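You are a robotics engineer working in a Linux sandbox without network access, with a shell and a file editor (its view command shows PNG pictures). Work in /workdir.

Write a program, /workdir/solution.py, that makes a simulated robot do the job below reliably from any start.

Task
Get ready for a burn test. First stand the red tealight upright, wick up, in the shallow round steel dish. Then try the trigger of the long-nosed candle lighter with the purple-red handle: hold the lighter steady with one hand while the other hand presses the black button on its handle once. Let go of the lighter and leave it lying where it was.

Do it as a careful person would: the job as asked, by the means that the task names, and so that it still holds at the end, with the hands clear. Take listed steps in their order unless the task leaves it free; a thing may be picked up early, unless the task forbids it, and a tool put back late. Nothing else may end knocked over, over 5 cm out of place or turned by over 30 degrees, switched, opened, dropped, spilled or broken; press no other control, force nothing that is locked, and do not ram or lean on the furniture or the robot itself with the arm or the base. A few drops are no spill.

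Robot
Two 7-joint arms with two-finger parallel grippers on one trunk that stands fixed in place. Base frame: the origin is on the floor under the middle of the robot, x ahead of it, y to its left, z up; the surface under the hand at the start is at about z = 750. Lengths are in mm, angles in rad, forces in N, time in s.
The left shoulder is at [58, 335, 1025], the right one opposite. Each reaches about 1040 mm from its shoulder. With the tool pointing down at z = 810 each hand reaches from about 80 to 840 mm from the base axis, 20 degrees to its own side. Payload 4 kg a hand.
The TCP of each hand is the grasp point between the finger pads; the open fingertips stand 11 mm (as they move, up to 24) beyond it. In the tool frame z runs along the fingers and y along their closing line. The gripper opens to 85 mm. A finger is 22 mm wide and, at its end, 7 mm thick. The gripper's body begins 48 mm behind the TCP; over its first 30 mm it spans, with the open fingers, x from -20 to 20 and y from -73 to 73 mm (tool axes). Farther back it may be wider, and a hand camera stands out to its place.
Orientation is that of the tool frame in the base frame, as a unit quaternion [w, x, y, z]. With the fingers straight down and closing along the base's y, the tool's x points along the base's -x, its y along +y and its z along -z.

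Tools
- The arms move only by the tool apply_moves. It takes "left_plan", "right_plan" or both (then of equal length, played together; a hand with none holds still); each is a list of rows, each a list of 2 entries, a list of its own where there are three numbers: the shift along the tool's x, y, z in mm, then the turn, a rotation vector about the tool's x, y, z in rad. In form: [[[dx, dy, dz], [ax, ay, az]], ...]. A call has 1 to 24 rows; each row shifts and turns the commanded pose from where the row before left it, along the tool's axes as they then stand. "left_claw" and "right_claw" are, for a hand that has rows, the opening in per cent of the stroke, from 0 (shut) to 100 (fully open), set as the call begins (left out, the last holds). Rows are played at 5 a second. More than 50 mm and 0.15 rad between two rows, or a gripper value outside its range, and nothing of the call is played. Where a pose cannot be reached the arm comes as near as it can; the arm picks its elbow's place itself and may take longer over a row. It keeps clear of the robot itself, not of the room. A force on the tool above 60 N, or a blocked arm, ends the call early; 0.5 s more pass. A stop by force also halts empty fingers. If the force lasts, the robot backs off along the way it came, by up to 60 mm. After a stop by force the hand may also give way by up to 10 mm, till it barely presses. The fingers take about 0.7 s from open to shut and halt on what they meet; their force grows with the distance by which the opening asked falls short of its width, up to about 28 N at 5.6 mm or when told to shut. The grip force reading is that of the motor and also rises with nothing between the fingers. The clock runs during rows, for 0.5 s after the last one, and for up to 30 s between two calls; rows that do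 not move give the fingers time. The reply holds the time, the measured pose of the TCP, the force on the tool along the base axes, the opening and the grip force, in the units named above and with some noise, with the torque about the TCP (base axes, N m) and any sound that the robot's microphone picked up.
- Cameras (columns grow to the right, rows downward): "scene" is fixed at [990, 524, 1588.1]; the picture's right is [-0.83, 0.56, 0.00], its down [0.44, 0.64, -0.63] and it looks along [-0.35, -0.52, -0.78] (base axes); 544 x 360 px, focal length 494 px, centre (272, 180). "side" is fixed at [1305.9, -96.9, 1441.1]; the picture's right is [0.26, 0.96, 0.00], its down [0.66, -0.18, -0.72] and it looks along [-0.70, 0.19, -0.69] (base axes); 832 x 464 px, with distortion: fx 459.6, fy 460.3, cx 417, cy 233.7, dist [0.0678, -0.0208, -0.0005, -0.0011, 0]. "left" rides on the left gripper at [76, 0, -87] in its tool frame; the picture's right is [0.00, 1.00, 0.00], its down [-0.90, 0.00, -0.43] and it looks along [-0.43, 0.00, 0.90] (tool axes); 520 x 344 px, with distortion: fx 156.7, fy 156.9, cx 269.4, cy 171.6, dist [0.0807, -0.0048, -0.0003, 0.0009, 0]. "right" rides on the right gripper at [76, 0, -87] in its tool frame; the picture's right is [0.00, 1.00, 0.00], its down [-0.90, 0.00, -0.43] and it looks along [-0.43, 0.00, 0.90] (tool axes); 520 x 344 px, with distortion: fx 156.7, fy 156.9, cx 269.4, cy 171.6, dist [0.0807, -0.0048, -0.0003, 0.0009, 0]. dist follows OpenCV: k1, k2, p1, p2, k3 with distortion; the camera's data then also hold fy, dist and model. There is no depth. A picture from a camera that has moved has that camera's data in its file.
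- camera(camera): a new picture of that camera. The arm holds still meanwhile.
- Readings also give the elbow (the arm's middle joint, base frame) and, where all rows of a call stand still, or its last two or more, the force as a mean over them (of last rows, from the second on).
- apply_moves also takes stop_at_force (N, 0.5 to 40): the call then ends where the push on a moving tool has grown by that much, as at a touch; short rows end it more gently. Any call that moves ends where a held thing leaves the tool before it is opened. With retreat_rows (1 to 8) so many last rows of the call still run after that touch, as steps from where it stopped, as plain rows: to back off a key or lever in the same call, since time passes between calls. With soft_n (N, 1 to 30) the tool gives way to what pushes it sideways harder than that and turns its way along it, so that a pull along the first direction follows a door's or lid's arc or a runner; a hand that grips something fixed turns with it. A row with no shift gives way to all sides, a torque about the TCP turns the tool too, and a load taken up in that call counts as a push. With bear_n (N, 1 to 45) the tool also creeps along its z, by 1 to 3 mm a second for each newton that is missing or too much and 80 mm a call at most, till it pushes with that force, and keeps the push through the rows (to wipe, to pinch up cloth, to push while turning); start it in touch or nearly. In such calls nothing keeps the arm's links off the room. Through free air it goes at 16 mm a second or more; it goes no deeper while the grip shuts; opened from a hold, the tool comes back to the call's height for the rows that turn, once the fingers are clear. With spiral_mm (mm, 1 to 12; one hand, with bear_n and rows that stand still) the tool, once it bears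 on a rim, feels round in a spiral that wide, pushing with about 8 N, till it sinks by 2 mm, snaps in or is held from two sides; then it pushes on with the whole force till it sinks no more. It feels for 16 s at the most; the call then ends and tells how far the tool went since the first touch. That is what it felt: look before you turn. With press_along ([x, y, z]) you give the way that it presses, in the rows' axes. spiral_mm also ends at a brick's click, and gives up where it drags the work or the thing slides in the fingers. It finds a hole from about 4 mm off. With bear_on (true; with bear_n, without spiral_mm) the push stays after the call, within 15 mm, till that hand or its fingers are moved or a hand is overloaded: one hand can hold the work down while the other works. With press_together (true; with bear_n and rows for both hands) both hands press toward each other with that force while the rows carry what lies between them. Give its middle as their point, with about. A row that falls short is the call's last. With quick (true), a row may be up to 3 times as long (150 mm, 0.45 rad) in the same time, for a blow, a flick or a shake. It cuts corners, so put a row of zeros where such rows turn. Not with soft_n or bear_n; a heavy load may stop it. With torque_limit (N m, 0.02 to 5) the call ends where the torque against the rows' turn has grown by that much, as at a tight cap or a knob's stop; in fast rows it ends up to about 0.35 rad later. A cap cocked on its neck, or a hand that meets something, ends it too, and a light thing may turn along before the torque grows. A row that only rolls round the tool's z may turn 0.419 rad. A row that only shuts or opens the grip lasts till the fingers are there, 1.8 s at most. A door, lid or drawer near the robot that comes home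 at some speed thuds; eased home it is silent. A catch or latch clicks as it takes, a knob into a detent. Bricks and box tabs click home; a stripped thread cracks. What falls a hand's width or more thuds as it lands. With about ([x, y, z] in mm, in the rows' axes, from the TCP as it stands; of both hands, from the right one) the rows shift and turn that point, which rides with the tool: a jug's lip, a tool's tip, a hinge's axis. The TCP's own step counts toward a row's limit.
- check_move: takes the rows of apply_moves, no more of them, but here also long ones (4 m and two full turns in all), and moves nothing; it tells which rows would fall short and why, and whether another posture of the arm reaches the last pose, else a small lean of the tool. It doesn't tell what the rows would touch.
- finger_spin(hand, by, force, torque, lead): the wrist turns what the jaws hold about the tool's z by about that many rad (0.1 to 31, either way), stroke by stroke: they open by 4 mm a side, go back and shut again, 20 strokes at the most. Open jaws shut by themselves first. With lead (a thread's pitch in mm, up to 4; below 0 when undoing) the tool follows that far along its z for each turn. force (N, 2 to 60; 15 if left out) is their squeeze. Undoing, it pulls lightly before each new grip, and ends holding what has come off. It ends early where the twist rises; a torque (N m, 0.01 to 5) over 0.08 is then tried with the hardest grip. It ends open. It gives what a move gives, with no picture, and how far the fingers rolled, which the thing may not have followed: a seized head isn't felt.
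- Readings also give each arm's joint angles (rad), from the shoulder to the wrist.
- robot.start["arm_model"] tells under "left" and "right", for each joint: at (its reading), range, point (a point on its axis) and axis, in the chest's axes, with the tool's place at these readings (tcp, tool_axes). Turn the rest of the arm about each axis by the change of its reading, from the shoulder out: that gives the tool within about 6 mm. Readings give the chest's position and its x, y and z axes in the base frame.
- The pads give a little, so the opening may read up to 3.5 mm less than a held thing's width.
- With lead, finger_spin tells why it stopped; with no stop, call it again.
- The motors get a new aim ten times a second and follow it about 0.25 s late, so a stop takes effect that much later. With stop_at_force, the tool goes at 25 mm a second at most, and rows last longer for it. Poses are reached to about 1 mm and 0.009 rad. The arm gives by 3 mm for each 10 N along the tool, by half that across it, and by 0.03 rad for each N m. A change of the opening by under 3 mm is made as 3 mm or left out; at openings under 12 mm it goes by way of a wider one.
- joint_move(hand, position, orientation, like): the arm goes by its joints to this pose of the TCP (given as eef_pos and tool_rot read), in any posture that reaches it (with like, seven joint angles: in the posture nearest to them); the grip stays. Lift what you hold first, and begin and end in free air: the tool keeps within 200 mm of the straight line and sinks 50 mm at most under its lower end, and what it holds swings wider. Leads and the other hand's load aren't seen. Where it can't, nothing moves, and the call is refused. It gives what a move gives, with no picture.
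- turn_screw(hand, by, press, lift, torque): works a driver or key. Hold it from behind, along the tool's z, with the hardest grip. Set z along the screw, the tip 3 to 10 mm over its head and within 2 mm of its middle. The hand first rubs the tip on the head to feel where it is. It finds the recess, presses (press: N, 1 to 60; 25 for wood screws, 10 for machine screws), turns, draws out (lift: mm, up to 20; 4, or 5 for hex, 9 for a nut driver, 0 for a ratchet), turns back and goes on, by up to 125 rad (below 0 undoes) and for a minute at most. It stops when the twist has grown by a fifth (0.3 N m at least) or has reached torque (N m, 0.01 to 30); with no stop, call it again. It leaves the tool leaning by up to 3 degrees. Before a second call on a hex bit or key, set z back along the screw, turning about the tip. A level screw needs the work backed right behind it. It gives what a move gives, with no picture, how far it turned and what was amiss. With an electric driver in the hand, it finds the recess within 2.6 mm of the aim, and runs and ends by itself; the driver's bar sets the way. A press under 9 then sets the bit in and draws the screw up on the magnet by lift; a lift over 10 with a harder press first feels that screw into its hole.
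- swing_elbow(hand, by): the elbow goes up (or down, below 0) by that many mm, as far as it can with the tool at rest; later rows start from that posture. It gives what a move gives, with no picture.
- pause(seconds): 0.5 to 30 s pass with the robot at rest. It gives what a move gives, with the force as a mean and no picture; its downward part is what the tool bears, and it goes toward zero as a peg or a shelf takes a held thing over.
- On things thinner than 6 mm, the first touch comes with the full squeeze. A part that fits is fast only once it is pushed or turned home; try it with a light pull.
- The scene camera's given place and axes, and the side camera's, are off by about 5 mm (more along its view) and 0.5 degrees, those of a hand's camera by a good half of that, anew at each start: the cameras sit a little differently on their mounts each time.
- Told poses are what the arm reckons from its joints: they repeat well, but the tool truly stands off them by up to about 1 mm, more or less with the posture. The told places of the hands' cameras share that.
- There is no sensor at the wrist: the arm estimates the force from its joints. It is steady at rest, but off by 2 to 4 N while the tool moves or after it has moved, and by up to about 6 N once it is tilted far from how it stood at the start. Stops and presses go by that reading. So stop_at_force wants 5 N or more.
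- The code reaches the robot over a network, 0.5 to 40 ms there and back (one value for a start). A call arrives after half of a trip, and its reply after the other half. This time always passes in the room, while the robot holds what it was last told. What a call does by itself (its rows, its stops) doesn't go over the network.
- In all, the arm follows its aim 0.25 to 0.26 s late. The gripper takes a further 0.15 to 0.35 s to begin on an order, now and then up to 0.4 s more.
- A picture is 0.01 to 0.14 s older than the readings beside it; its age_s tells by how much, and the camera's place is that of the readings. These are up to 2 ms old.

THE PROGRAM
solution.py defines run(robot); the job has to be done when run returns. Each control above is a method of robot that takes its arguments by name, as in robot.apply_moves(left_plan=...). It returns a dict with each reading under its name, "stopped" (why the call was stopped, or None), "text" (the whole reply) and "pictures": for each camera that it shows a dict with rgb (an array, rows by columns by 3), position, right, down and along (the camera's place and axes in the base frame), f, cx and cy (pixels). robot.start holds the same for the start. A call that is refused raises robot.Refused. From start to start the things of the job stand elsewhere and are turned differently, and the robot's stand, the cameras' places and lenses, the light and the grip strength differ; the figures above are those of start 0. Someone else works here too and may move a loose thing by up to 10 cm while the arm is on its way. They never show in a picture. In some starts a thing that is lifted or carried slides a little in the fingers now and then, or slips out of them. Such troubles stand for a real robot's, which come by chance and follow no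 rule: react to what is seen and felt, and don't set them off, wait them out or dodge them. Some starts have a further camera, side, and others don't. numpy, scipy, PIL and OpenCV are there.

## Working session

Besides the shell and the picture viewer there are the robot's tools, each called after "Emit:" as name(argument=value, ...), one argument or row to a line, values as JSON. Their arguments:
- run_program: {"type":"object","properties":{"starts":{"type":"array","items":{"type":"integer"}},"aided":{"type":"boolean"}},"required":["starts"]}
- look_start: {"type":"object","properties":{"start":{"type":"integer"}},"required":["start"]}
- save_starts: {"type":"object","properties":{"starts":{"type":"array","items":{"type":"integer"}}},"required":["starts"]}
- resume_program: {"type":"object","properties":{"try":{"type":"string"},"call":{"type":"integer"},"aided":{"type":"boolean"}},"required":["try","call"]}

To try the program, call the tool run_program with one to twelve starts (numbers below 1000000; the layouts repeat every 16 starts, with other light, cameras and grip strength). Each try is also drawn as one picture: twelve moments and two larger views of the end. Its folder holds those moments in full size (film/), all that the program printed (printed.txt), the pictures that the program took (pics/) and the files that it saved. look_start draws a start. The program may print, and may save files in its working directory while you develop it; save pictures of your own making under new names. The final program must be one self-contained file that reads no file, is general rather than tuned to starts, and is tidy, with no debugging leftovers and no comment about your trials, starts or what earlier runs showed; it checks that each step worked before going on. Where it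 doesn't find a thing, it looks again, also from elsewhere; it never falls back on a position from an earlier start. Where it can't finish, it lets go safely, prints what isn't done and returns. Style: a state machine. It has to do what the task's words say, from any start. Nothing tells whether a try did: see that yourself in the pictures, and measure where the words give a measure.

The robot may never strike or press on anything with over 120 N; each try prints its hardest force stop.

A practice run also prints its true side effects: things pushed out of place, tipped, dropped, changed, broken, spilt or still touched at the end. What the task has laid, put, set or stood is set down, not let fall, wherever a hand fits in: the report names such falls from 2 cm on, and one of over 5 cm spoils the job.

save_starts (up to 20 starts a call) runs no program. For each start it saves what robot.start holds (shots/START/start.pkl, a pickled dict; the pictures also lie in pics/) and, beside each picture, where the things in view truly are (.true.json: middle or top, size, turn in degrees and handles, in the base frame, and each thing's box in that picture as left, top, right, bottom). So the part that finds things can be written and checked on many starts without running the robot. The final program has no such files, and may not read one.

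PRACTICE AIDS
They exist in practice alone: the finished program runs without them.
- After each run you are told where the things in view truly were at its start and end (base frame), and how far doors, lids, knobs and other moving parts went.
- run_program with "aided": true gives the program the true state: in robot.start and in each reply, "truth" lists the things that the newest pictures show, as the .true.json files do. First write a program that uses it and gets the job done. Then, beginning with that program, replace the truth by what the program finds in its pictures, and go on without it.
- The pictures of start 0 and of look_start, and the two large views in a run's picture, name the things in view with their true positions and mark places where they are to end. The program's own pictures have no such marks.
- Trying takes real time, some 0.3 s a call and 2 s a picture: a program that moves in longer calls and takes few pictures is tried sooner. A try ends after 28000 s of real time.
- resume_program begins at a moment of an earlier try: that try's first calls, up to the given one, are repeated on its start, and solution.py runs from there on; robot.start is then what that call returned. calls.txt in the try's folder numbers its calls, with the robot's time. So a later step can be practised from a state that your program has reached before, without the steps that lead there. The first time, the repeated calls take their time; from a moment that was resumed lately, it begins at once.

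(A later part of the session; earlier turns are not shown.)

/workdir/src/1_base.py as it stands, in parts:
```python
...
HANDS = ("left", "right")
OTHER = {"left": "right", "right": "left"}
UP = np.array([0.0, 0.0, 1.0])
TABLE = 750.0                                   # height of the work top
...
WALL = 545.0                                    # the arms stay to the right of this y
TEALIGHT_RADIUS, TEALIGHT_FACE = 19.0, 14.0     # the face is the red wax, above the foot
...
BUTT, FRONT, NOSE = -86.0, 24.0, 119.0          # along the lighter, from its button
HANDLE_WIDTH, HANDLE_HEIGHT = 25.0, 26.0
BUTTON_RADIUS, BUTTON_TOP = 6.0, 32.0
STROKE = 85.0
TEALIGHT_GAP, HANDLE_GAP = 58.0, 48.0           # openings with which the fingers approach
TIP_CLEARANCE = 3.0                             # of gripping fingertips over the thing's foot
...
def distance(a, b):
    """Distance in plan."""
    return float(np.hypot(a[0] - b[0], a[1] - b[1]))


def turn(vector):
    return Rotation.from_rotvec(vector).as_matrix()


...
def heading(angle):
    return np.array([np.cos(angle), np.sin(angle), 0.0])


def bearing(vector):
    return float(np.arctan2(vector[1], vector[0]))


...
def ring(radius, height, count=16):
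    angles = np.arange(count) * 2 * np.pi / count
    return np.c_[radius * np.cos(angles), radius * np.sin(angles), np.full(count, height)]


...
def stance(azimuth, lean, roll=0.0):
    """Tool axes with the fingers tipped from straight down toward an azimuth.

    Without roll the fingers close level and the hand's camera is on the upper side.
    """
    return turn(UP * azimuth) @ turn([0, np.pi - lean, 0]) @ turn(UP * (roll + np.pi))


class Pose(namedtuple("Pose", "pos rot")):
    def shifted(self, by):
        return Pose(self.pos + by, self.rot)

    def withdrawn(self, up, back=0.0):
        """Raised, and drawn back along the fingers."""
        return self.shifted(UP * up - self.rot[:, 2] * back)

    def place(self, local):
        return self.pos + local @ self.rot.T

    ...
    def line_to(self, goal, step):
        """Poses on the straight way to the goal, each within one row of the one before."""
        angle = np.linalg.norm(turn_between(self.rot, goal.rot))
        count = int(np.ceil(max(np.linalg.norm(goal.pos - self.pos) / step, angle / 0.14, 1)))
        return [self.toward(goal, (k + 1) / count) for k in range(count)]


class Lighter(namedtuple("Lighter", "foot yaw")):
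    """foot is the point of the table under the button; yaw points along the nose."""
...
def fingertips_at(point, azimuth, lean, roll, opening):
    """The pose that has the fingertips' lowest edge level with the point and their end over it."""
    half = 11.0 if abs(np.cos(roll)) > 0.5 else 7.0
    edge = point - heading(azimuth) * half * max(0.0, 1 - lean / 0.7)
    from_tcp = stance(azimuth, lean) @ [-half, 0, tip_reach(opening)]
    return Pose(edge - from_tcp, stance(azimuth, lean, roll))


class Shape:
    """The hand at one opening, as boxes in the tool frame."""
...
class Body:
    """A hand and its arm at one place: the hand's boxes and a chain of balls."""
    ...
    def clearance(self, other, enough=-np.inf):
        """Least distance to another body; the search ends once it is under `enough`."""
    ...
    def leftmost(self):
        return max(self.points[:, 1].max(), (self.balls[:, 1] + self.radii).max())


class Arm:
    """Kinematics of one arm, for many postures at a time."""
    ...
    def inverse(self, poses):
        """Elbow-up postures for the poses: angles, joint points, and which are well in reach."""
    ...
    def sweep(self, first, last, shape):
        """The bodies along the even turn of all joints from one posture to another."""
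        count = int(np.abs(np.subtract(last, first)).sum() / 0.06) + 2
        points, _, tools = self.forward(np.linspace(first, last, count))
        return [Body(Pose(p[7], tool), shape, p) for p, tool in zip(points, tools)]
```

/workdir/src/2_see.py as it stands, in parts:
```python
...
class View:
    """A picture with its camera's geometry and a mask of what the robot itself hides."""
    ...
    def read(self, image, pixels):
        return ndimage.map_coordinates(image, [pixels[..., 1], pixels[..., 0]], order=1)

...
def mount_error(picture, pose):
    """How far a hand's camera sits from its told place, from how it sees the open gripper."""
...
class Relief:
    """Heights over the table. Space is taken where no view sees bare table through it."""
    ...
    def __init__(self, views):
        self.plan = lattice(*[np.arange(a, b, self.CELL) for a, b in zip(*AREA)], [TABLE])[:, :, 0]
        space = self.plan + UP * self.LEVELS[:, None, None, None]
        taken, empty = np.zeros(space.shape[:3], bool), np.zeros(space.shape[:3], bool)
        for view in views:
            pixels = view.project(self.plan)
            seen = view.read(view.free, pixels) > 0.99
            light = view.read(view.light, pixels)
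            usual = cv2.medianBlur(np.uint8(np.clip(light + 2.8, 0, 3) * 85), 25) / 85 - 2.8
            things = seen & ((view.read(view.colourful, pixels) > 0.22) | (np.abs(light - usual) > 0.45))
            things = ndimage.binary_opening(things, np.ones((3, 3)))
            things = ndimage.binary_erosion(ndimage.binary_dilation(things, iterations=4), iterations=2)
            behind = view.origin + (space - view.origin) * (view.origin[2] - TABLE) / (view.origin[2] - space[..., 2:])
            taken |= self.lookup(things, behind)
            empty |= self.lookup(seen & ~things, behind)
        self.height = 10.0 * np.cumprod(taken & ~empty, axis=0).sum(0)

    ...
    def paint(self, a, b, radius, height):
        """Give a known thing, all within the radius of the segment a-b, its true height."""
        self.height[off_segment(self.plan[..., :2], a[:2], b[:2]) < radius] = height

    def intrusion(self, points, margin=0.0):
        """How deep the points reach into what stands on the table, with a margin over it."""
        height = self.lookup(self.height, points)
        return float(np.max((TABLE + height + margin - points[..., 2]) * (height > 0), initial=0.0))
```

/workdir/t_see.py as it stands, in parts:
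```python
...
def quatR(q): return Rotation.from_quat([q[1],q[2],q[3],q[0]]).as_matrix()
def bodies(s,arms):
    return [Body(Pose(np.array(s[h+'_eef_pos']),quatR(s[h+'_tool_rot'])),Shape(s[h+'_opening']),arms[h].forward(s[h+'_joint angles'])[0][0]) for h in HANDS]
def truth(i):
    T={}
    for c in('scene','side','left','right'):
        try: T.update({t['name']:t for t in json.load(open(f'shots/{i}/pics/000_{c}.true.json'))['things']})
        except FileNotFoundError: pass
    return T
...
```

View /workdir/v/a.png

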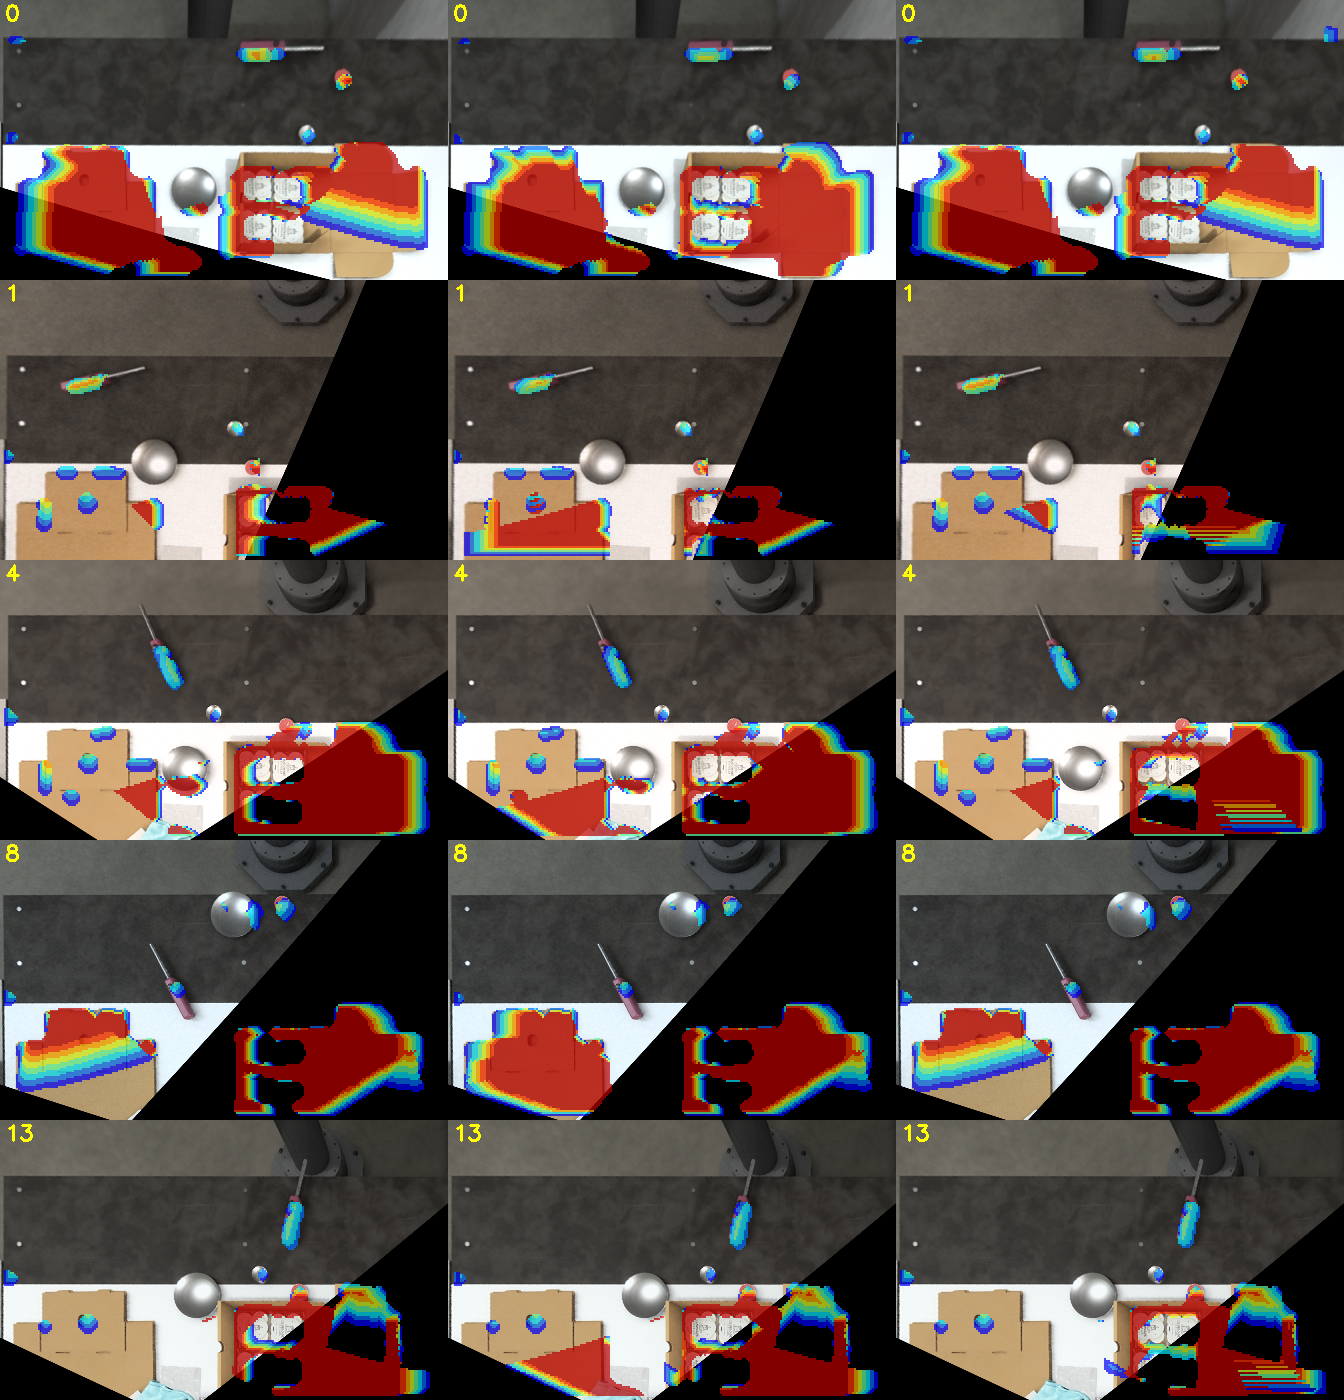

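```bash
cd /workdir && cat > t_cal.py <<'EOF'
exec(open('t_see.py').read().split("if __name__")[0])
P=pickle.load(open('calP.pkl','rb'));E=[]
np.set_printoptions(precision=2,suppress=True,linewidth=150)
for i in (0,1,2,3,4,5,7,8,9,13):
    s=pickle.load(open(f'shots/{i}/start.pkl','rb'))
    T,log,T2=pickle.load(open(f'runs/004_start{i}/exp2.pkl','rb'))
    for k,h in enumerate(HANDS):
        a,sa=mount_error(s['pictures'][h],Pose(np.array(s[h+'_eef_pos']),quatR(s[h+'_tool_rot'])))
        l=[l for l in log if l[0]=='park' and l[1]==h][0]
        b,sb=mount_error(l[3],Pose(*l[2]));t=P[i][6*k:6*k+3]
        E.append([np.linalg.norm(a-t),np.linalg.norm(b-t),np.linalg.norm((a+b)/2-t),np.linalg.norm(a-b),sa,sb])
E=np.array(E);print(E.mean(0),E.max(0),E.min(0))
print(np.array(s['arm_model']['left']['range']).T)
for i in range(20):
    s=pickle.load(open(f'shots/{i}/start.pkl','rb'));print(i,s['left_eef_pos'],s['right_eef_pos'],s['left_opening'],s['left_joint angles'][6],s['right_joint angles'][6])
print(s.keys())
EOF
python3 t_cal.py; grep -n -i "heard" -r runs/003_start12/printed.txt | head -5
```

```text
[1.75 1.8  1.74 0.64 0.8  0.68] [4.87 5.39 5.13 1.33 0.85 0.71] [0.82 0.59 0.66 0.12 0.71 0.61]
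[[-3.05 -2.2  -3.05  0.03 -3.05 -2.04 -3.05]
 [ 3.05  2.2   3.05  2.53  3.05  2.04  3.05]]
0 [481.7, 252.2, 1066.9] [534.2, -97.8, 964.9] 85.3 2.677 2.419
1 [528.5, 125.8, 978.4] [459.4, -290.8, 1067.8] 85.0 2.48 2.459
2 [539.3, 320.2, 975.3] [436.5, -144.1, 1047.6] 85.1 2.747 2.473
3 [462.9, 284.8, 1021.2] [447.0, -109.1, 1045.9] 85.1 2.869 2.433
4 [330.2, 550.2, 995.0] [545.0, -310.5, 998.8] 85.2 -2.396 2.606
5 [494.7, 224.2, 1031.6] [483.9, -247.1, 1065.5] 85.0 2.609 2.452
6 [532.4, 330.3, 1009.9] [453.9, -72.9, 1072.3] 85.3 2.574 2.456
7 [315.2, 566.3, 1067.8] [545.7, -309.0, 966.4] 85.2 -2.379 2.538
8 [514.6, 174.7, 995.3] [488.6, -238.1, 1049.4] 85.2 2.321 2.409
9 [533.6, 330.5, 974.9] [423.9, -177.8, 1062.4] 85.2 -2.787 2.527
10 [442.0, 316.9, 1064.1] [529.2, -124.6, 966.9] 85.2 2.494 2.459
11 [528.7, 286.4, 984.3] [528.4, -126.3, 1016.3] 85.2 2.642 2.454
12 [564.3, 317.1, 968.2] [450.9, -87.2, 1064.4] 85.2 2.613 2.492
13 [466.3, 278.5, 1064.0] [527.9, -129.5, 996.5] 85.3 2.649 2.442
14 [493.7, 225.5, 978.0] [498.4, -216.5, 971.7] 85.1 2.587 2.485
15 [342.6, 534.4, 1031.8] [542.4, -314.2, 992.5] 85.3 -2.447 2.606
16 [429.9, 333.0, 1056.3] [442.9, -123.7, 1059.6] 85.3 2.325 2.44
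17 [469.4, 570.2, 1072.7] [463.4, -284.0, 1030.8] 85.1 -2.368 2.367
18 [473.8, 265.8, 1038.5] [504.4, -201.9, 1021.3] 85.2 2.609 2.484
19 [555.4, 291.7, 986.0] [496.9, -220.7, 1036.2] 85.1 2.428 2.45
dict_keys(['stopped', 'text', 't', 'left_eef_pos', 'left_tool_rot', 'left_contact_force', 'left_moment', 'left_opening', 'left_grasp_force', 'left_joint angles', 'left_elbow', 'right_eef_pos', 'right_tool_rot', 'right_contact_force', 'right_moment', 'right_opening', 'right_grasp_force', 'right_joint angles', 'right_elbow', 'chest position', 'chest axes', 'pictures', 'arm_model'])
58:21 [694.6, 192.7, 803.4] [-4.8, 2.7, 17.4] None [1.8] ['heard: click']
```

```bash
cd /workdir && sed -i 's/view.read(view.colourful, pixels) > 0.22/view.read(view.colourful, pixels) > 0.17/' src/2_see.py && cat > src/3_plan.py <<'EOF'


# ---------------------------------------------------------------- choosing poses

PARKS = {"left": Pose(np.array([560.0, 370.0, 1020.0]), stance(-0.3, 0.65)),
         "right": Pose(np.array([560.0, -370.0, 1020.0]), stance(0.3, 0.65))}
LOOKOUTS = [(hand, Pose(np.array([x, side * y, 980.0]), stance(side * azimuth, lean)))
            for x, y, azimuth, lean in ((760.0, 140.0, -0.2, 0.7), (520.0, 100.0, -0.4, 0.15), (740.0, 340.0, 0.0, 0.6))
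            for hand, side in zip(HANDS, (1, -1))]


class Aim(namedtuple("Aim", "hand azimuth lean roll")):
    """How a hand stands to a point that its fingertips go to."""

    def at(self, point, opening):
        return fingertips_at(point, self.azimuth, self.lean, self.roll, opening)

    def on_tealight(self, foot):
        return self.at(foot + UP * TIP_CLEARANCE, 2 * TEALIGHT_RADIUS)

    def on_handle(self, lighter, along):
        """The azimuth counts from the lighter's nose here."""
        aim = self._replace(azimuth=self.azimuth + lighter.yaw)
        return aim.at(lighter.at(along, TIP_CLEARANCE + 1), HANDLE_WIDTH)

    def on_button(self, lighter):
        return self.at(lighter.at(0, BUTTON_TOP), 0.0)


Option = namedtuple("Option", "cost aim body hovering along")      # hovering: the joint angles there


def hover(pose):
    """From where a hand looks at its work before it goes down to it."""
    return pose.withdrawn(30, 60)


class Planner:
    """Chooses hand poses that are in easy reach and clear of things and of the other arm."""

    def __init__(self, arms, relief):
        self.arms, self.relief = arms, relief
        self.parks = {hand: arms[hand].inverse([PARKS[hand]]) for hand in HANDS}

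    def parked(self, hand):
        return Body(PARKS[hand], Shape(STROKE), self.parks[hand][1][0])

    def is_clear(self, bodies, other, margin=8.0):
        """Whether a hand's way keeps off the wall, the table, what stands on it and the other arm."""
        wall = max(WALL, bodies[0].leftmost() + 40)
        return all(body.leftmost() < wall and body.points[:, 2].min() > TABLE + BUTTON_TOP + 4
                   and self.relief.intrusion(body.points) == 0
                   and body.clearance(other, margin) >= margin for body in bodies)

    def comes_from_park(self, option, other):
        hand = option.aim.hand
        return self.is_clear(self.arms[hand].sweep(self.parks[hand][0][0], option.hovering, option.body.shape), other)

    def rated(self, hand, opening, wishes):
        """The feasible ones of (cost, aim, pose, along), cheapest first; strain and closeness add cost."""
        poses = [pose for _, _, pose, _ in wishes]
        angles, joints, reached = self.arms[hand].inverse(poses)
        hovering, _, hovers = self.arms[hand].inverse([hover(pose) for pose in poses])
        shape = Shape(opening)
        behind_fingers = shape.points[:, 2] < -40
        options = []
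        for k in np.flatnonzero(reached & hovers & (np.abs(angles - hovering).max(1) < 1)):
            cost, aim, pose, along = wishes[k]
            body = Body(pose, shape, joints[k])
            if body.leftmost() < WALL and body.points[behind_fingers, 2].min() > TABLE + 12:
                stretch = max(0.0, 0.7 - min(angles[k, 3], hovering[k, 3]))
                straight_wrist = max(0.0, 0.35 - angles[k, 5])
                cost += 6 * stretch ** 2 + 3 * straight_wrist ** 2 + self.relief.closeness(body.points)
                options.append(Option(cost, aim, body, hovering[k], along))
        return sorted(options, key=lambda option: option.cost)

    def tealight_options(self, hand, foot, leans):
        outward = bearing(foot - self.arms[hand].shoulder)
        wishes = []
        for lean, aside in itertools.product(leans, np.linspace(-1.5, 1.5, 13)):
            aim = Aim(hand, outward + aside, lean, 0.0)
            wishes.append((0.5 * lean ** 2 + 0.05 * aside ** 2, aim, aim.on_tealight(foot), 0.0))
        return self.rated(hand, TEALIGHT_GAP, wishes)

    def tealight_grip(self, tealight, goal):
        """The aim with which one hand can both take the tealight and stand it at the goal."""
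        leans = np.linspace(0, 1.0, 11)
        choices = []
        for hand in HANDS:
            puts = {put.aim.lean: put.cost for put in reversed(self.tealight_options(hand, goal, leans))}
            choices += [take._replace(cost=take.cost + puts[take.aim.lean])
                        for take in self.tealight_options(hand, tealight, leans) if take.aim.lean in puts]
        return next((take.aim for take in sorted(choices, key=lambda take: take.cost)[:40]
                     if self.comes_from_park(take, self.parked(OTHER[take.aim.hand]))), None)

    def set_down(self, grip, goal):
        """The aim at the goal: the lean of the grip keeps the tealight upright."""
        options = self.tealight_options(grip.hand, goal, [grip.lean])
        best = min(options, key=lambda put: put.cost + 0.03 * abs(put.aim.azimuth - grip.azimuth), default=None)
        return best and best.aim

    def free_spot(self, corners):
        """A bare place of the table between the given places, in easy reach of both hands."""
        shares = np.array([s for s in itertools.product(range(9), repeat=len(corners)) if sum(s) == 8]) / 8
        spots = np.c_[shares @ np.array(corners)[:, :2], np.full(len(shares), TABLE)]
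        around = np.vstack([ring(radius, 0.0) for radius in (10, 25, 40, 55)])
        bare = [spot for spot in spots if self.relief.intrusion(spot + around) == 0]
        return min(bare, key=lambda spot: max(distance(spot, arm.shoulder) for arm in self.arms.values()), default=None)

    def carry(self, hand, start, end, nearest):
        """The way of a held tealight: low, and round what is tall; else over it.

        A way round comes no nearer to the robot than x = nearest.
        """
        shape = Shape(2 * TEALIGHT_RADIUS + 14)
        for rise, limit in itertools.product((0.0, 50.0), np.arange(max(start.pos[0], end.pos[0]), nearest, -30.0)):
            ends = [start.withdrawn(rise), end.withdrawn(rise)]
            pulled = [pose.shifted([min(0.0, limit - pose.pos[0]), 0, 0]) for pose in ends]
            corners = [start, ends[0], *pulled, ends[1]]
            way = [pose for a, b in zip(corners, corners[1:]) for pose in a.line_to(b, 20)]
            if (all(self.relief.intrusion(pose.place(shape.points), 8) == 0 for pose in way if rise == 0)
                    and self.arms[hand].inverse(way)[2].all()):
                return corners[1:]
        return [start.withdrawn(50), end.withdrawn(50)]

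    def press_options(self, hand, lighter):
        outward = bearing(lighter.foot - self.arms[hand].shoulder)
        wishes = []
        for lean, aside, roll in itertools.product(np.linspace(0, 1.05, 8), np.radians(np.arange(-180, 180, 20)),
                                                   np.arange(4) * np.pi / 2):
            if lean > 0 or roll == 0:
                aim = Aim(hand, outward + aside, lean, roll)
                wishes.append((lean ** 2 + 0.5 * lean * abs(np.sin(roll)), aim, aim.on_button(lighter), 0.0))
        return self.rated(hand, 0.0, wishes)

    def hold_options(self, hand, lighter):
        wishes = []
        for (along, cost), azimuth, lean, roll in itertools.product(
                ((-68.0, 0.0), (-52.0, 0.05), (-38.0, 0.1), (13.0, 0.8)), (0.0, np.pi),
                np.linspace(0, 0.96, 9), (0.0, np.pi)):
            if lean > 0 or roll == 0:
                aim = Aim(hand, azimuth, lean, roll)
                wishes.append((cost + 0.4 * lean ** 2, aim, aim.on_handle(lighter, along), along))
        return self.rated(hand, HANDLE_GAP, wishes)

    def can_press(self, press, holder, margin):
        return press.body.clearance(holder, margin) >= margin and self.comes_from_park(press, holder)

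    def lighter_hold(self, lighter):
        """The hold on the handle that leaves the other hand the best way to the button."""
        pairs = [pair for hand in HANDS
                 for pair in itertools.product(self.hold_options(hand, lighter), self.press_options(OTHER[hand], lighter))]
        pairs.sort(key=lambda pair: pair[0].cost + pair[1].cost)
        return next((hold for margin in (16.0, 9.0) for hold, press in pairs
                     if self.can_press(press, hold.body, margin)
                     and self.comes_from_park(hold, self.parked(press.aim.hand))), None)

    def button_press(self, hand, lighter, holder):
        options = self.press_options(hand, lighter)
        return next((press.aim for margin in (14.0, 7.0) for press in options
                     if self.can_press(press, holder, margin)), None)
EOF
python3 - <<'EOF'
s=open('/workdir/src/2_see.py').read()
s+='''
    def closeness(self, points):
        """A cost that grows as the points come near to what stands on the table."""
        around = np.vstack([points + offset for offset in ring(10.0, 0.0, 6)])
        touching = self.intrusion(points, 3)
        return (touching > 0) + touching / 30 + self.intrusion(around, 8) / 100
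'''
open('/workdir/src/2_see.py','w').write(s)
EOF
cat > t_plan.py <<'EOF'
exec(open('t_see.py').read().split("if __name__")[0]+open('src/3_plan.py').read())
np.set_printoptions(precision=2,suppress=True,linewidth=150)
for i in map(int,sys.argv[1:]):
    s=pickle.load(open(f'shots/{i}/start.pkl','rb'));T=truth(i);arms={h:Arm(h,s) for h in HANDS}
    R=Relief([View(s['pictures'][c],0,bodies(s,arms)) for c in s['pictures']])
    tea=np.r_[T['tealight']['centre'][:2],750];dish=np.array(T['burn dish']['top']);L=Lighter(np.r_[T['lighter button']['centre'][:2],750],np.radians(T['candle lighter']['yaw']))
    R.paint(tea,tea,32,0);R.paint(dish,dish,66,14);R.paint(dish,dish,48,0);R.paint(L.at(BUTT),L.at(FRONT),35,0);R.paint(L.at(BUTT),L.at(NOSE),14,32)
    P=Planner(arms,R);t=time.time();g=P.tealight_grip(tea,dish);t1=time.time()-t
    o=f'{i:2d} '
    if g:
        d=P.set_down(g,dish);w=P.carry(g.hand,g.on_tealight(tea).withdrawn(40),d.on_tealight(dish).withdrawn(40),min(tea[0],dish[0],L.foot[0]))
        o+='%s lean %.1f az %.2f>%.2f z%.0f det %.0f (%.1fs) '%(g.hand[0],g.lean,g.azimuth,d.azimuth,w[0].pos[2]-g.on_tealight(tea).pos[2],max(distance(w[0].pos,w[1].pos),distance(w[-1].pos,w[-2].pos)) if len(w)>2 else -1,t1)
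    R.paint(L.at(BUTT),L.at(NOSE),35,0)
    t=time.time();h=P.lighter_hold(L);t1=time.time()-t
    if h:
        p=P.button_press(OTHER[h.aim.hand],L,h.body)
        o+='| hold %s at %.0f az %.1f lean %.2f roll %.1f cost %.2f | press az %.2f lean %.2f roll %.1f (%.1fs)'%(h.aim.hand[0],h.along,h.aim.azimuth,h.aim.lean,h.aim.roll,h.cost,p.azimuth,p.lean,p.roll,t1)
    print(o,flush=True)
EOF
nproc; python3 t_plan.py $(seq 0 15)
```

```text
2
 0 r lean 0.7 az 0.57>0.30 z40 det 60 (0.4s) | hold r at -68 az 0.0 lean 0.60 roll 3.1 cost 0.14 | press az -2.13 lean 0.15 roll 0.0 (1.0s)
 1 r lean 0.8 az 0.45>-0.06 z40 det 0 (0.3s) | hold r at -68 az 0.0 lean 0.12 roll 3.1 cost 0.01 | press az -0.79 lean 0.75 roll 0.0 (0.7s)
 2 r lean 0.3 az 0.74>0.23 z40 det 0 (0.4s) | hold r at -68 az 0.0 lean 0.60 roll 3.1 cost 0.14 | press az -2.20 lean 0.15 roll 0.0 (1.1s)
 3 r lean 0.8 az 0.07>0.21 z40 det 0 (0.4s) | hold r at -68 az 0.0 lean 0.72 roll 3.1 cost 0.26 | press az -0.96 lean 0.15 roll 3.1 (0.8s)
 4 r lean 0.9 az 0.30>0.01 z90 det 0 (0.4s) | hold r at -68 az 3.1 lean 0.12 roll 0.0 cost 0.01 | press az 0.02 lean 0.90 roll 3.1 (0.8s)
 5 r lean 0.3 az 0.59>0.45 z40 det 0 (0.4s) | hold r at -68 az 0.0 lean 0.96 roll 0.0 cost 0.37 | press az -1.20 lean 0.30 roll 0.0 (1.0s)
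 6 r lean 0.8 az 0.92>0.56 z40 det 0 (0.3s) | hold r at -68 az 0.0 lean 0.60 roll 3.1 cost 0.14 | press az -0.89 lean 0.15 roll 0.0 (0.7s)
 7 l lean 0.2 az -0.03>-0.59 z40 det 0 (0.4s) | hold r at -68 az 0.0 lean 0.60 roll 3.1 cost 0.14 | press az -1.07 lean 0.45 roll 0.0 (0.7s)
 8 l lean 0.0 az -0.33>-0.49 z40 det 0 (0.4s) | hold r at 13 az 3.1 lean 0.84 roll 0.0 cost 2.07 | press az -1.24 lean 0.90 roll 4.7 (0.8s)
 9 l lean 0.9 az 0.39>-0.69 z40 det 0 (0.4s) | hold l at -68 az 0.0 lean 0.36 roll 3.1 cost 0.05 | press az 1.29 lean 0.45 roll 0.0 (0.7s)
10 r lean 0.5 az 0.76>0.33 z40 det 0 (0.4s) | hold l at -68 az 0.0 lean 0.36 roll 3.1 cost 0.07 | press az 1.67 lean 0.45 roll 0.0 (0.9s)
11 l lean 0.9 az -0.69>0.02 z40 det 120 (0.3s) | hold l at -68 az 0.0 lean 0.36 roll 3.1 cost 0.05 | press az 1.43 lean 0.30 roll 3.1 (0.8s)
12 r lean 0.2 az 0.72>0.81 z40 det 0 (0.4s) | hold l at 13 az 3.1 lean 0.72 roll 3.1 cost 1.01 | press az 1.04 lean 0.60 roll 0.0 (2.8s)
13 l lean 0.7 az 0.07>-0.45 z40 det 60 (0.3s) | hold l at -68 az 3.1 lean 0.12 roll 0.0 cost 0.01 | press az 0.00 lean 0.90 roll 3.1 (1.0s)
14 r lean 0.5 az 0.69>-0.12 z40 det 0 (0.3s) | hold r at -68 az 0.0 lean 0.60 roll 3.1 cost 0.14 | press az -2.40 lean 0.15 roll 0.0 (0.9s)
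15 r lean 0.6 az 1.09>0.07 z40 det 0 (0.3s) | hold l at -68 az 0.0 lean 0.60 roll 3.1 cost 0.18 | press az -2.24 lean 0.00 roll 0.0 (0.7s)
```

```bash
cd /workdir && cat > t_why.py <<'EOF'
src=open('t_plan.py').read()
exec(src.split("for i in map")[0])
i=int(sys.argv[1])
s=pickle.load(open(f'shots/{i}/start.pkl','rb'));T=truth(i);arms={h:Arm(h,s) for h in HANDS}
R=Relief([View(s['pictures'][c],0,bodies(s,arms)) for c in s['pictures']])
L=Lighter(np.r_[T['lighter button']['centre'][:2],750],np.radians(T['candle lighter']['yaw']))
R.paint(L.at(BUTT),L.at(NOSE),35,0);P=Planner(arms,R)
print(L)
for h in HANDS:
    H=P.hold_options(h,L);PR=P.press_options(OTHER[h],L);print(h,len(H),len(PR))
    for o in H[:int(sys.argv[2])]:
        cl=np.array([p.body.clearance(o.body,0) for p in PR]);ok=np.flatnonzero(cl>9)
        print('  ',o.along,np.array(o.aim[1:]),'%.2f'%o.cost,'park',P.comes_from_park(o,P.parked(OTHER[h])),'maxcl %.0f'%cl.max(),len(ok),[(np.array(PR[k].aim[1:]),round(PR[k].cost,2),P.comes_from_park(PR[k],o.body)) for k in ok[:2]])
EOF
python3 t_why.py 12 8; python3 t_why.py 8 14
```

```text
Lighter(foot=array([694., 193., 750.]), yaw=np.float64(1.9198621771937625))
left 72 88
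   -68.0 [3.14 0.12 0.  ] 0.05 park True maxcl 17 1 [(array([-0.35,  1.05,  0.  ]), np.float64(1.89), False)]
   -68.0 [3.14 0.12 3.14] 0.05 park True maxcl 1 0 []
   -68.0 [3.14 0.24 0.  ] 0.08 park True maxcl 4 0 []
   -68.0 [3.14 0.24 3.14] 0.08 park True maxcl -3 0 []
   -52.0 [3.14 0.12 0.  ] 0.08 park True maxcl 5 0 []
   -52.0 [3.14 0.12 3.14] 0.08 park True maxcl -1 0 []
   -52.0 [3.14 0.   0.  ] 0.09 park True maxcl 14 1 [(array([-0.35,  1.05,  0.  ]), np.float64(1.89), False)]
   -52.0 [0. 0. 0.] 0.09 park True maxcl 0 0 []
right 0 271
Lighter(foot=array([ 814., -117.,  750.]), yaw=np.float64(-2.670353755551324))
left 0 124
right 27 57
   -52.0 [3.14 0.48 0.  ] 0.14 park True maxcl -8 0 []
   -68.0 [3.14 0.6  0.  ] 0.14 park True maxcl -4 0 []
   -38.0 [3.14 0.48 0.  ] 0.19 park True maxcl -0 0 []
   -52.0 [3.14 0.6  0.  ] 0.19 park True maxcl -6 0 []
   -68.0 [3.14 0.48 0.  ] 0.20 park True maxcl -11 0 []
   -68.0 [3.14 0.72 0.  ] 0.23 park True maxcl -2 0 []
   -38.0 [3.14 0.6  0.  ] 0.24 park True maxcl -1 0 []
   -52.0 [3.14 0.72 0.  ] 0.31 park True maxcl -4 0 []
   -52.0 [3.14 0.72 3.14] 0.31 park True maxcl -4 0 []
   -38.0 [3.14 0.36 0.  ] 0.39 park True maxcl -11 0 []
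   -38.0 [3.14 0.72 0.  ] 0.40 park True maxcl -4 0 []
   -38.0 [3.14 0.72 3.14] 0.40 park True maxcl -4 0 []
   -68.0 [3.14 0.84 0.  ] 0.60 park True maxcl -3 0 []
   -52.0 [3.14 0.84 0.  ] 0.75 park True maxcl -1 0 []
```

```bash
cd /workdir && cat > t_feas.py <<'EOF'
src=open('t_plan.py').read()
exec(src.split("for i in map")[0])
rng=np.random.default_rng(1)
def holds(P,hand,L,alongs,tilts):
    W=[]
    for along,az,lean,roll,tilt in itertools.product(alongs,(0,np.pi),np.linspace(0,0.96,9),(0,np.pi),tilts):
        if lean>0 or roll==0:
            aim=Aim(hand,az,lean,roll);p=aim.on_handle(L,along)
            Rt=turn(heading(L.yaw)*tilt);c=L.at(along,13)
            p=Pose(c+Rt@(p.pos-c)+UP*abs(tilt)*20,Rt@p.rot)
            W.append((0.4*lean**2+abs(tilt),aim,p,along))
    return P.rated(hand,HANDLE_WIDTH,W)
def feas(P,L,PR,alongs,tilts):
    pairs=[pair for h in HANDS for pair in itertools.product(holds(P,h,L,alongs,tilts),PR[OTHER[h]])]
    pairs.sort(key=lambda p:p[0].cost+p[1].cost)
    for k,(hold,press) in enumerate(pairs[:12000]):
        if P.can_press(press,hold.body,10): return '%s%d/%.1f/%.1f'%(hold.aim.hand[0],hold.along,hold.aim.lean,press.aim.lean)
    return '-'
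for i in map(int,sys.argv[1:]):
    s=pickle.load(open(f'shots/{i}/start.pkl','rb'));T=truth(i);arms={h:Arm(h,s) for h in HANDS}
    P=Planner(arms,Relief([]));o=f'{i:2d}'
    for d in ((0,0),(90,0),(0,90),(0,-90),(65,65),(65,-65)):
        L=Lighter(np.r_[np.add(T['lighter button']['centre'][:2],d),750],np.radians(T['candle lighter']['yaw']))
        PR={h:P.press_options(h,L) for h in HANDS}
        a=feas(P,L,PR,(-68,-52,-38,-26),(0,))
        if a=='-': a='[tilt '+feas(P,L,PR,(-68,-52,-38),(-0.28,0.28))+' front '+feas(P,L,PR,(15,),(0,))+']'
        else: a='ok' if d!=(0,0) else a
        o+=' '+a
    print(o,flush=True)
EOF
(timeout 560 python3 t_feas.py 0 1 2 3 4 5 6 7 > v/f1.txt &  timeout 560 python3 t_feas.py 8 9 10 11 12 13 14 15 > v/f2.txt; wait); cat v/f1.txt v/f2.txt
```

```text
 0 r-68/0.5/0.1 ok ok ok ok ok
 1 r-68/0.1/0.8 [tilt r-68/0.1/0.9 front -] ok ok ok [tilt - front -]
 2 r-68/0.5/0.1 ok ok ok ok ok
 3 r-68/0.7/0.1 ok ok ok ok ok
 4 r-68/0.1/0.9 [tilt r-68/0.4/1.1 front -] ok ok ok ok
 5 r-68/1.0/0.1 ok ok ok ok ok
 6 r-68/0.5/0.1 ok ok ok ok ok
 7 r-68/0.5/0.4 ok ok ok ok ok
 8 [tilt - front -] [tilt - front -] [tilt - front -] [tilt - front -] [tilt - front -] [tilt - front -]
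 9 l-68/0.2/0.4 ok ok ok ok ok
10 l-68/0.4/0.3 ok ok ok ok ok
11 l-68/0.5/0.1 ok ok ok ok ok
12 [tilt r-68/0.5/0.0 front l15/1.0/0.6] [tilt - front l15/1.0/0.8] [tilt - front -] [tilt r-68/0.5/0.1 front l15/1.0/0.6] [tilt - front -] [tilt - front l15/1.0/0.6]
13 l-68/0.1/0.9 ok ok ok ok ok
14 r-68/0.5/0.1 ok ok ok ok ok
15 l-68/0.6/0.0 ok ok ok ok ok
```

```bash
cd /workdir && python3 - <<'EOF'
s=open('src/3_plan.py').read()
a=s.index("    def press_options");
s=s[:a]+'''    def press_options(self, hand, lighter):
        outward = bearing(lighter.foot - self.arms[hand].shoulder)
        wishes = []
        for lean, aside, roll in itertools.product(np.linspace(0, 0.9, 7), np.radians(np.arange(-180, 180, 20)),
                                                   np.arange(4) * np.pi / 2):
            if (lean > 0 or roll == 0) and (lean < 0.5 or abs(np.sin(roll)) < 0.5):
                aim = Aim(hand, outward + aside, lean, roll)
                wishes.append((lean ** 2 + 0.5 * lean * np.sin(roll / 2), aim, aim.on_button(lighter), 0.0))
        return self.rated(hand, wishes, 0.0, 0.0)

    def handle_options(self, hand, lighter, alongs):
        wishes = []
        for along, azimuth, lean, roll in itertools.product(alongs, (0.0, np.pi), np.linspace(0, 0.96, 9), (0.0, np.pi)):
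            if lean > 0 or roll == 0:
                aim = Aim(hand, azimuth, lean, roll)
                cost = abs(along - alongs[0]) / 300 + 0.4 * lean ** 2 + 0.5 * lean * np.sin(roll / 2)
                wishes.append((cost, aim, aim.on_handle(lighter, along), along))
        return self.rated(hand, wishes, HANDLE_GAP, HANDLE_WIDTH)

    def can_press(self, press, holder, margin):
        return press.body.clearance(holder, margin) >= margin and self.comes_from_park(press, holder)

    def lighter_hold(self, lighter, dearest):
        """The hold on the handle that leaves the other hand the best way to the button."""
        pairs = [(hold, press) for hand in HANDS
                 for hold, press in itertools.product(self.handle_options(hand, lighter, (-68.0, -52.0)),
                                                      self.press_options(OTHER[hand], lighter))
                 if hold.cost + press.cost < dearest]
        pairs.sort(key=lambda pair: pair[0].cost + pair[1].cost)
        return next((hold for hold, press in pairs if self.can_press(press, hold.body, 14.0)
                     and self.comes_from_park(hold, self.parked(press.aim.hand))), None)

    def button_press(self, hand, lighter, holder):
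        options = self.press_options(hand, lighter)
        return next((press.aim for margin in (12.0, 6.0) for press in options
                     if self.can_press(press, holder, margin)), None)
'''
s=s.replace("def rated(self, hand, opening, wishes):","def rated(self, hand, wishes, opening, width):")
s=s.replace("""        shape = Shape(opening)
        behind_fingers = shape.points[:, 2] < -40
""","""        opened, shut = Shape(opening), Shape(width)
        behind_fingers = shut.points[:, 2] < -40
""")
s=s.replace("Body(pose, shape, joints[k])","Body(pose, shut, joints[k])").replace("TABLE + 12:","TABLE + 18:")
s=s.replace("self.relief.closeness(body.points)","self.relief.closeness(pose.place(opened.points))")
s=s.replace("self.rated(hand, TEALIGHT_GAP, wishes)","self.rated(hand, wishes, TEALIGHT_GAP, TEALIGHT_GAP)")
open('src/3_plan.py','w').write(s)
EOF
cat > t_map.py <<'EOF'
src=open('t_plan.py').read()
exec(src.split("for i in map")[0])
s=pickle.load(open(f'shots/0/start.pkl','rb'));arms={h:Arm(h,s) for h in HANDS}
P=Planner(arms,Relief([]))
for x in map(int,sys.argv[1:]):
  for y in (0,100,200):
    o=f'{x} {y:3d}:';t=time.time()
    for yaw in range(-180,180,30):
        L=Lighter(np.array([x,y,750.]),np.radians(yaw));h=P.lighter_hold(L,1.5)
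        if h: p=P.button_press(OTHER[h.aim.hand],L,h.body);o+=' %s%4.1f/%.1f'%(h.aim.hand[0],h.aim.lean*np.cos(h.aim.azimuth),p.lean)
        else: o+='     -    '
    print(o,'%.0fs'%(time.time()-t),flush=True)
EOF
(timeout 560 python3 t_map.py 620 680 > v/f1.txt &  timeout 560 python3 t_map.py 740 800 > v/f2.txt; wait); echo "         -180      -150      -120       -90       -60       -30         0        30        60        90       120       150"; cat v/f1.txt v/f2.txt
```

```text
         -180      -150      -120       -90       -60       -30         0        30        60        90       120       150
620   0: l-0.0/0.9 l-0.0/0.9 l 0.4/0.4 l 0.8/0.0 l 0.6/0.4 r 0.8/0.0 l 0.6/0.4 l 0.8/0.0 r 0.6/0.4 r 0.8/0.0 r 0.4/0.4 r-0.0/0.9 15s
620 100: l-0.0/0.9 l 0.1/0.8 l 0.5/0.1 l 0.7/0.1 l 0.7/0.3 r 0.8/0.0 r 0.8/0.0 l 1.0/0.1 r 0.5/0.1 r 0.7/0.1 r 0.2/0.6 l-0.0/0.9 15s
620 200: l 0.1/0.8 l 0.1/0.8 l 0.2/0.6 l 0.5/0.3 l 0.7/0.3 l 0.4/0.6 r 0.8/0.0 r 0.6/0.4 r 0.5/0.3 r 0.8/0.0     -     l 0.1/0.8 13s
680   0:     -         -         -     l 0.7/0.3 l 0.7/0.1 r 1.0/0.1 r 0.6/0.4 l 1.0/0.1 r 0.7/0.1 r 0.7/0.3     -         -     10s
680 100: l-0.1/0.9 l-0.0/0.9 l 0.1/0.8 l 0.7/0.3 l 0.7/0.3 r 0.8/0.0 r 0.8/0.0 r 0.6/0.4 r 0.7/0.3 r 0.8/0.0     -     l-0.1/0.9 12s
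680 200: l-0.1/0.9 l-0.0/0.9 l 0.1/0.8 l 0.4/0.4 l 0.6/0.4 l 0.4/0.6 r 0.8/0.0 r 0.6/0.4 r 0.7/0.1 r 0.8/0.0     -     l-0.1/0.9 11s
740   0:     -         -         -     l 0.7/0.3 l 0.7/0.3 r 1.0/0.3 l 0.7/0.6 l 1.0/0.3 r 0.7/0.3 r 0.7/0.3     -         -     7s
740 100:     -         -         -     l 0.6/0.4 l 0.7/0.4 l 0.6/0.4 r 1.0/0.1 r 0.6/0.4 r 0.7/0.3 r 0.8/0.1     -         -     12s
740 200:     -         -         -     l 0.2/0.6 l 0.6/0.6 l 0.5/0.8 r 1.0/0.1 r 0.6/0.4 r 0.7/0.1 r 1.0/0.1     -         -     7s
800   0:     -         -         -         -     l 0.6/0.4 l 0.6/0.6     -     r 0.6/0.6 r 0.6/0.4     -         -         -     5s
800 100:     -         -         -         -     l 0.6/0.6 l 0.5/0.9 r 1.0/0.3 r 0.6/0.6 r 0.7/0.4     -         -         -     5s
800 200:     -         -         -         -     l 0.6/0.8     -     r 1.0/0.3 r 0.7/0.4 r 0.7/0.3     -         -         -     5s
```

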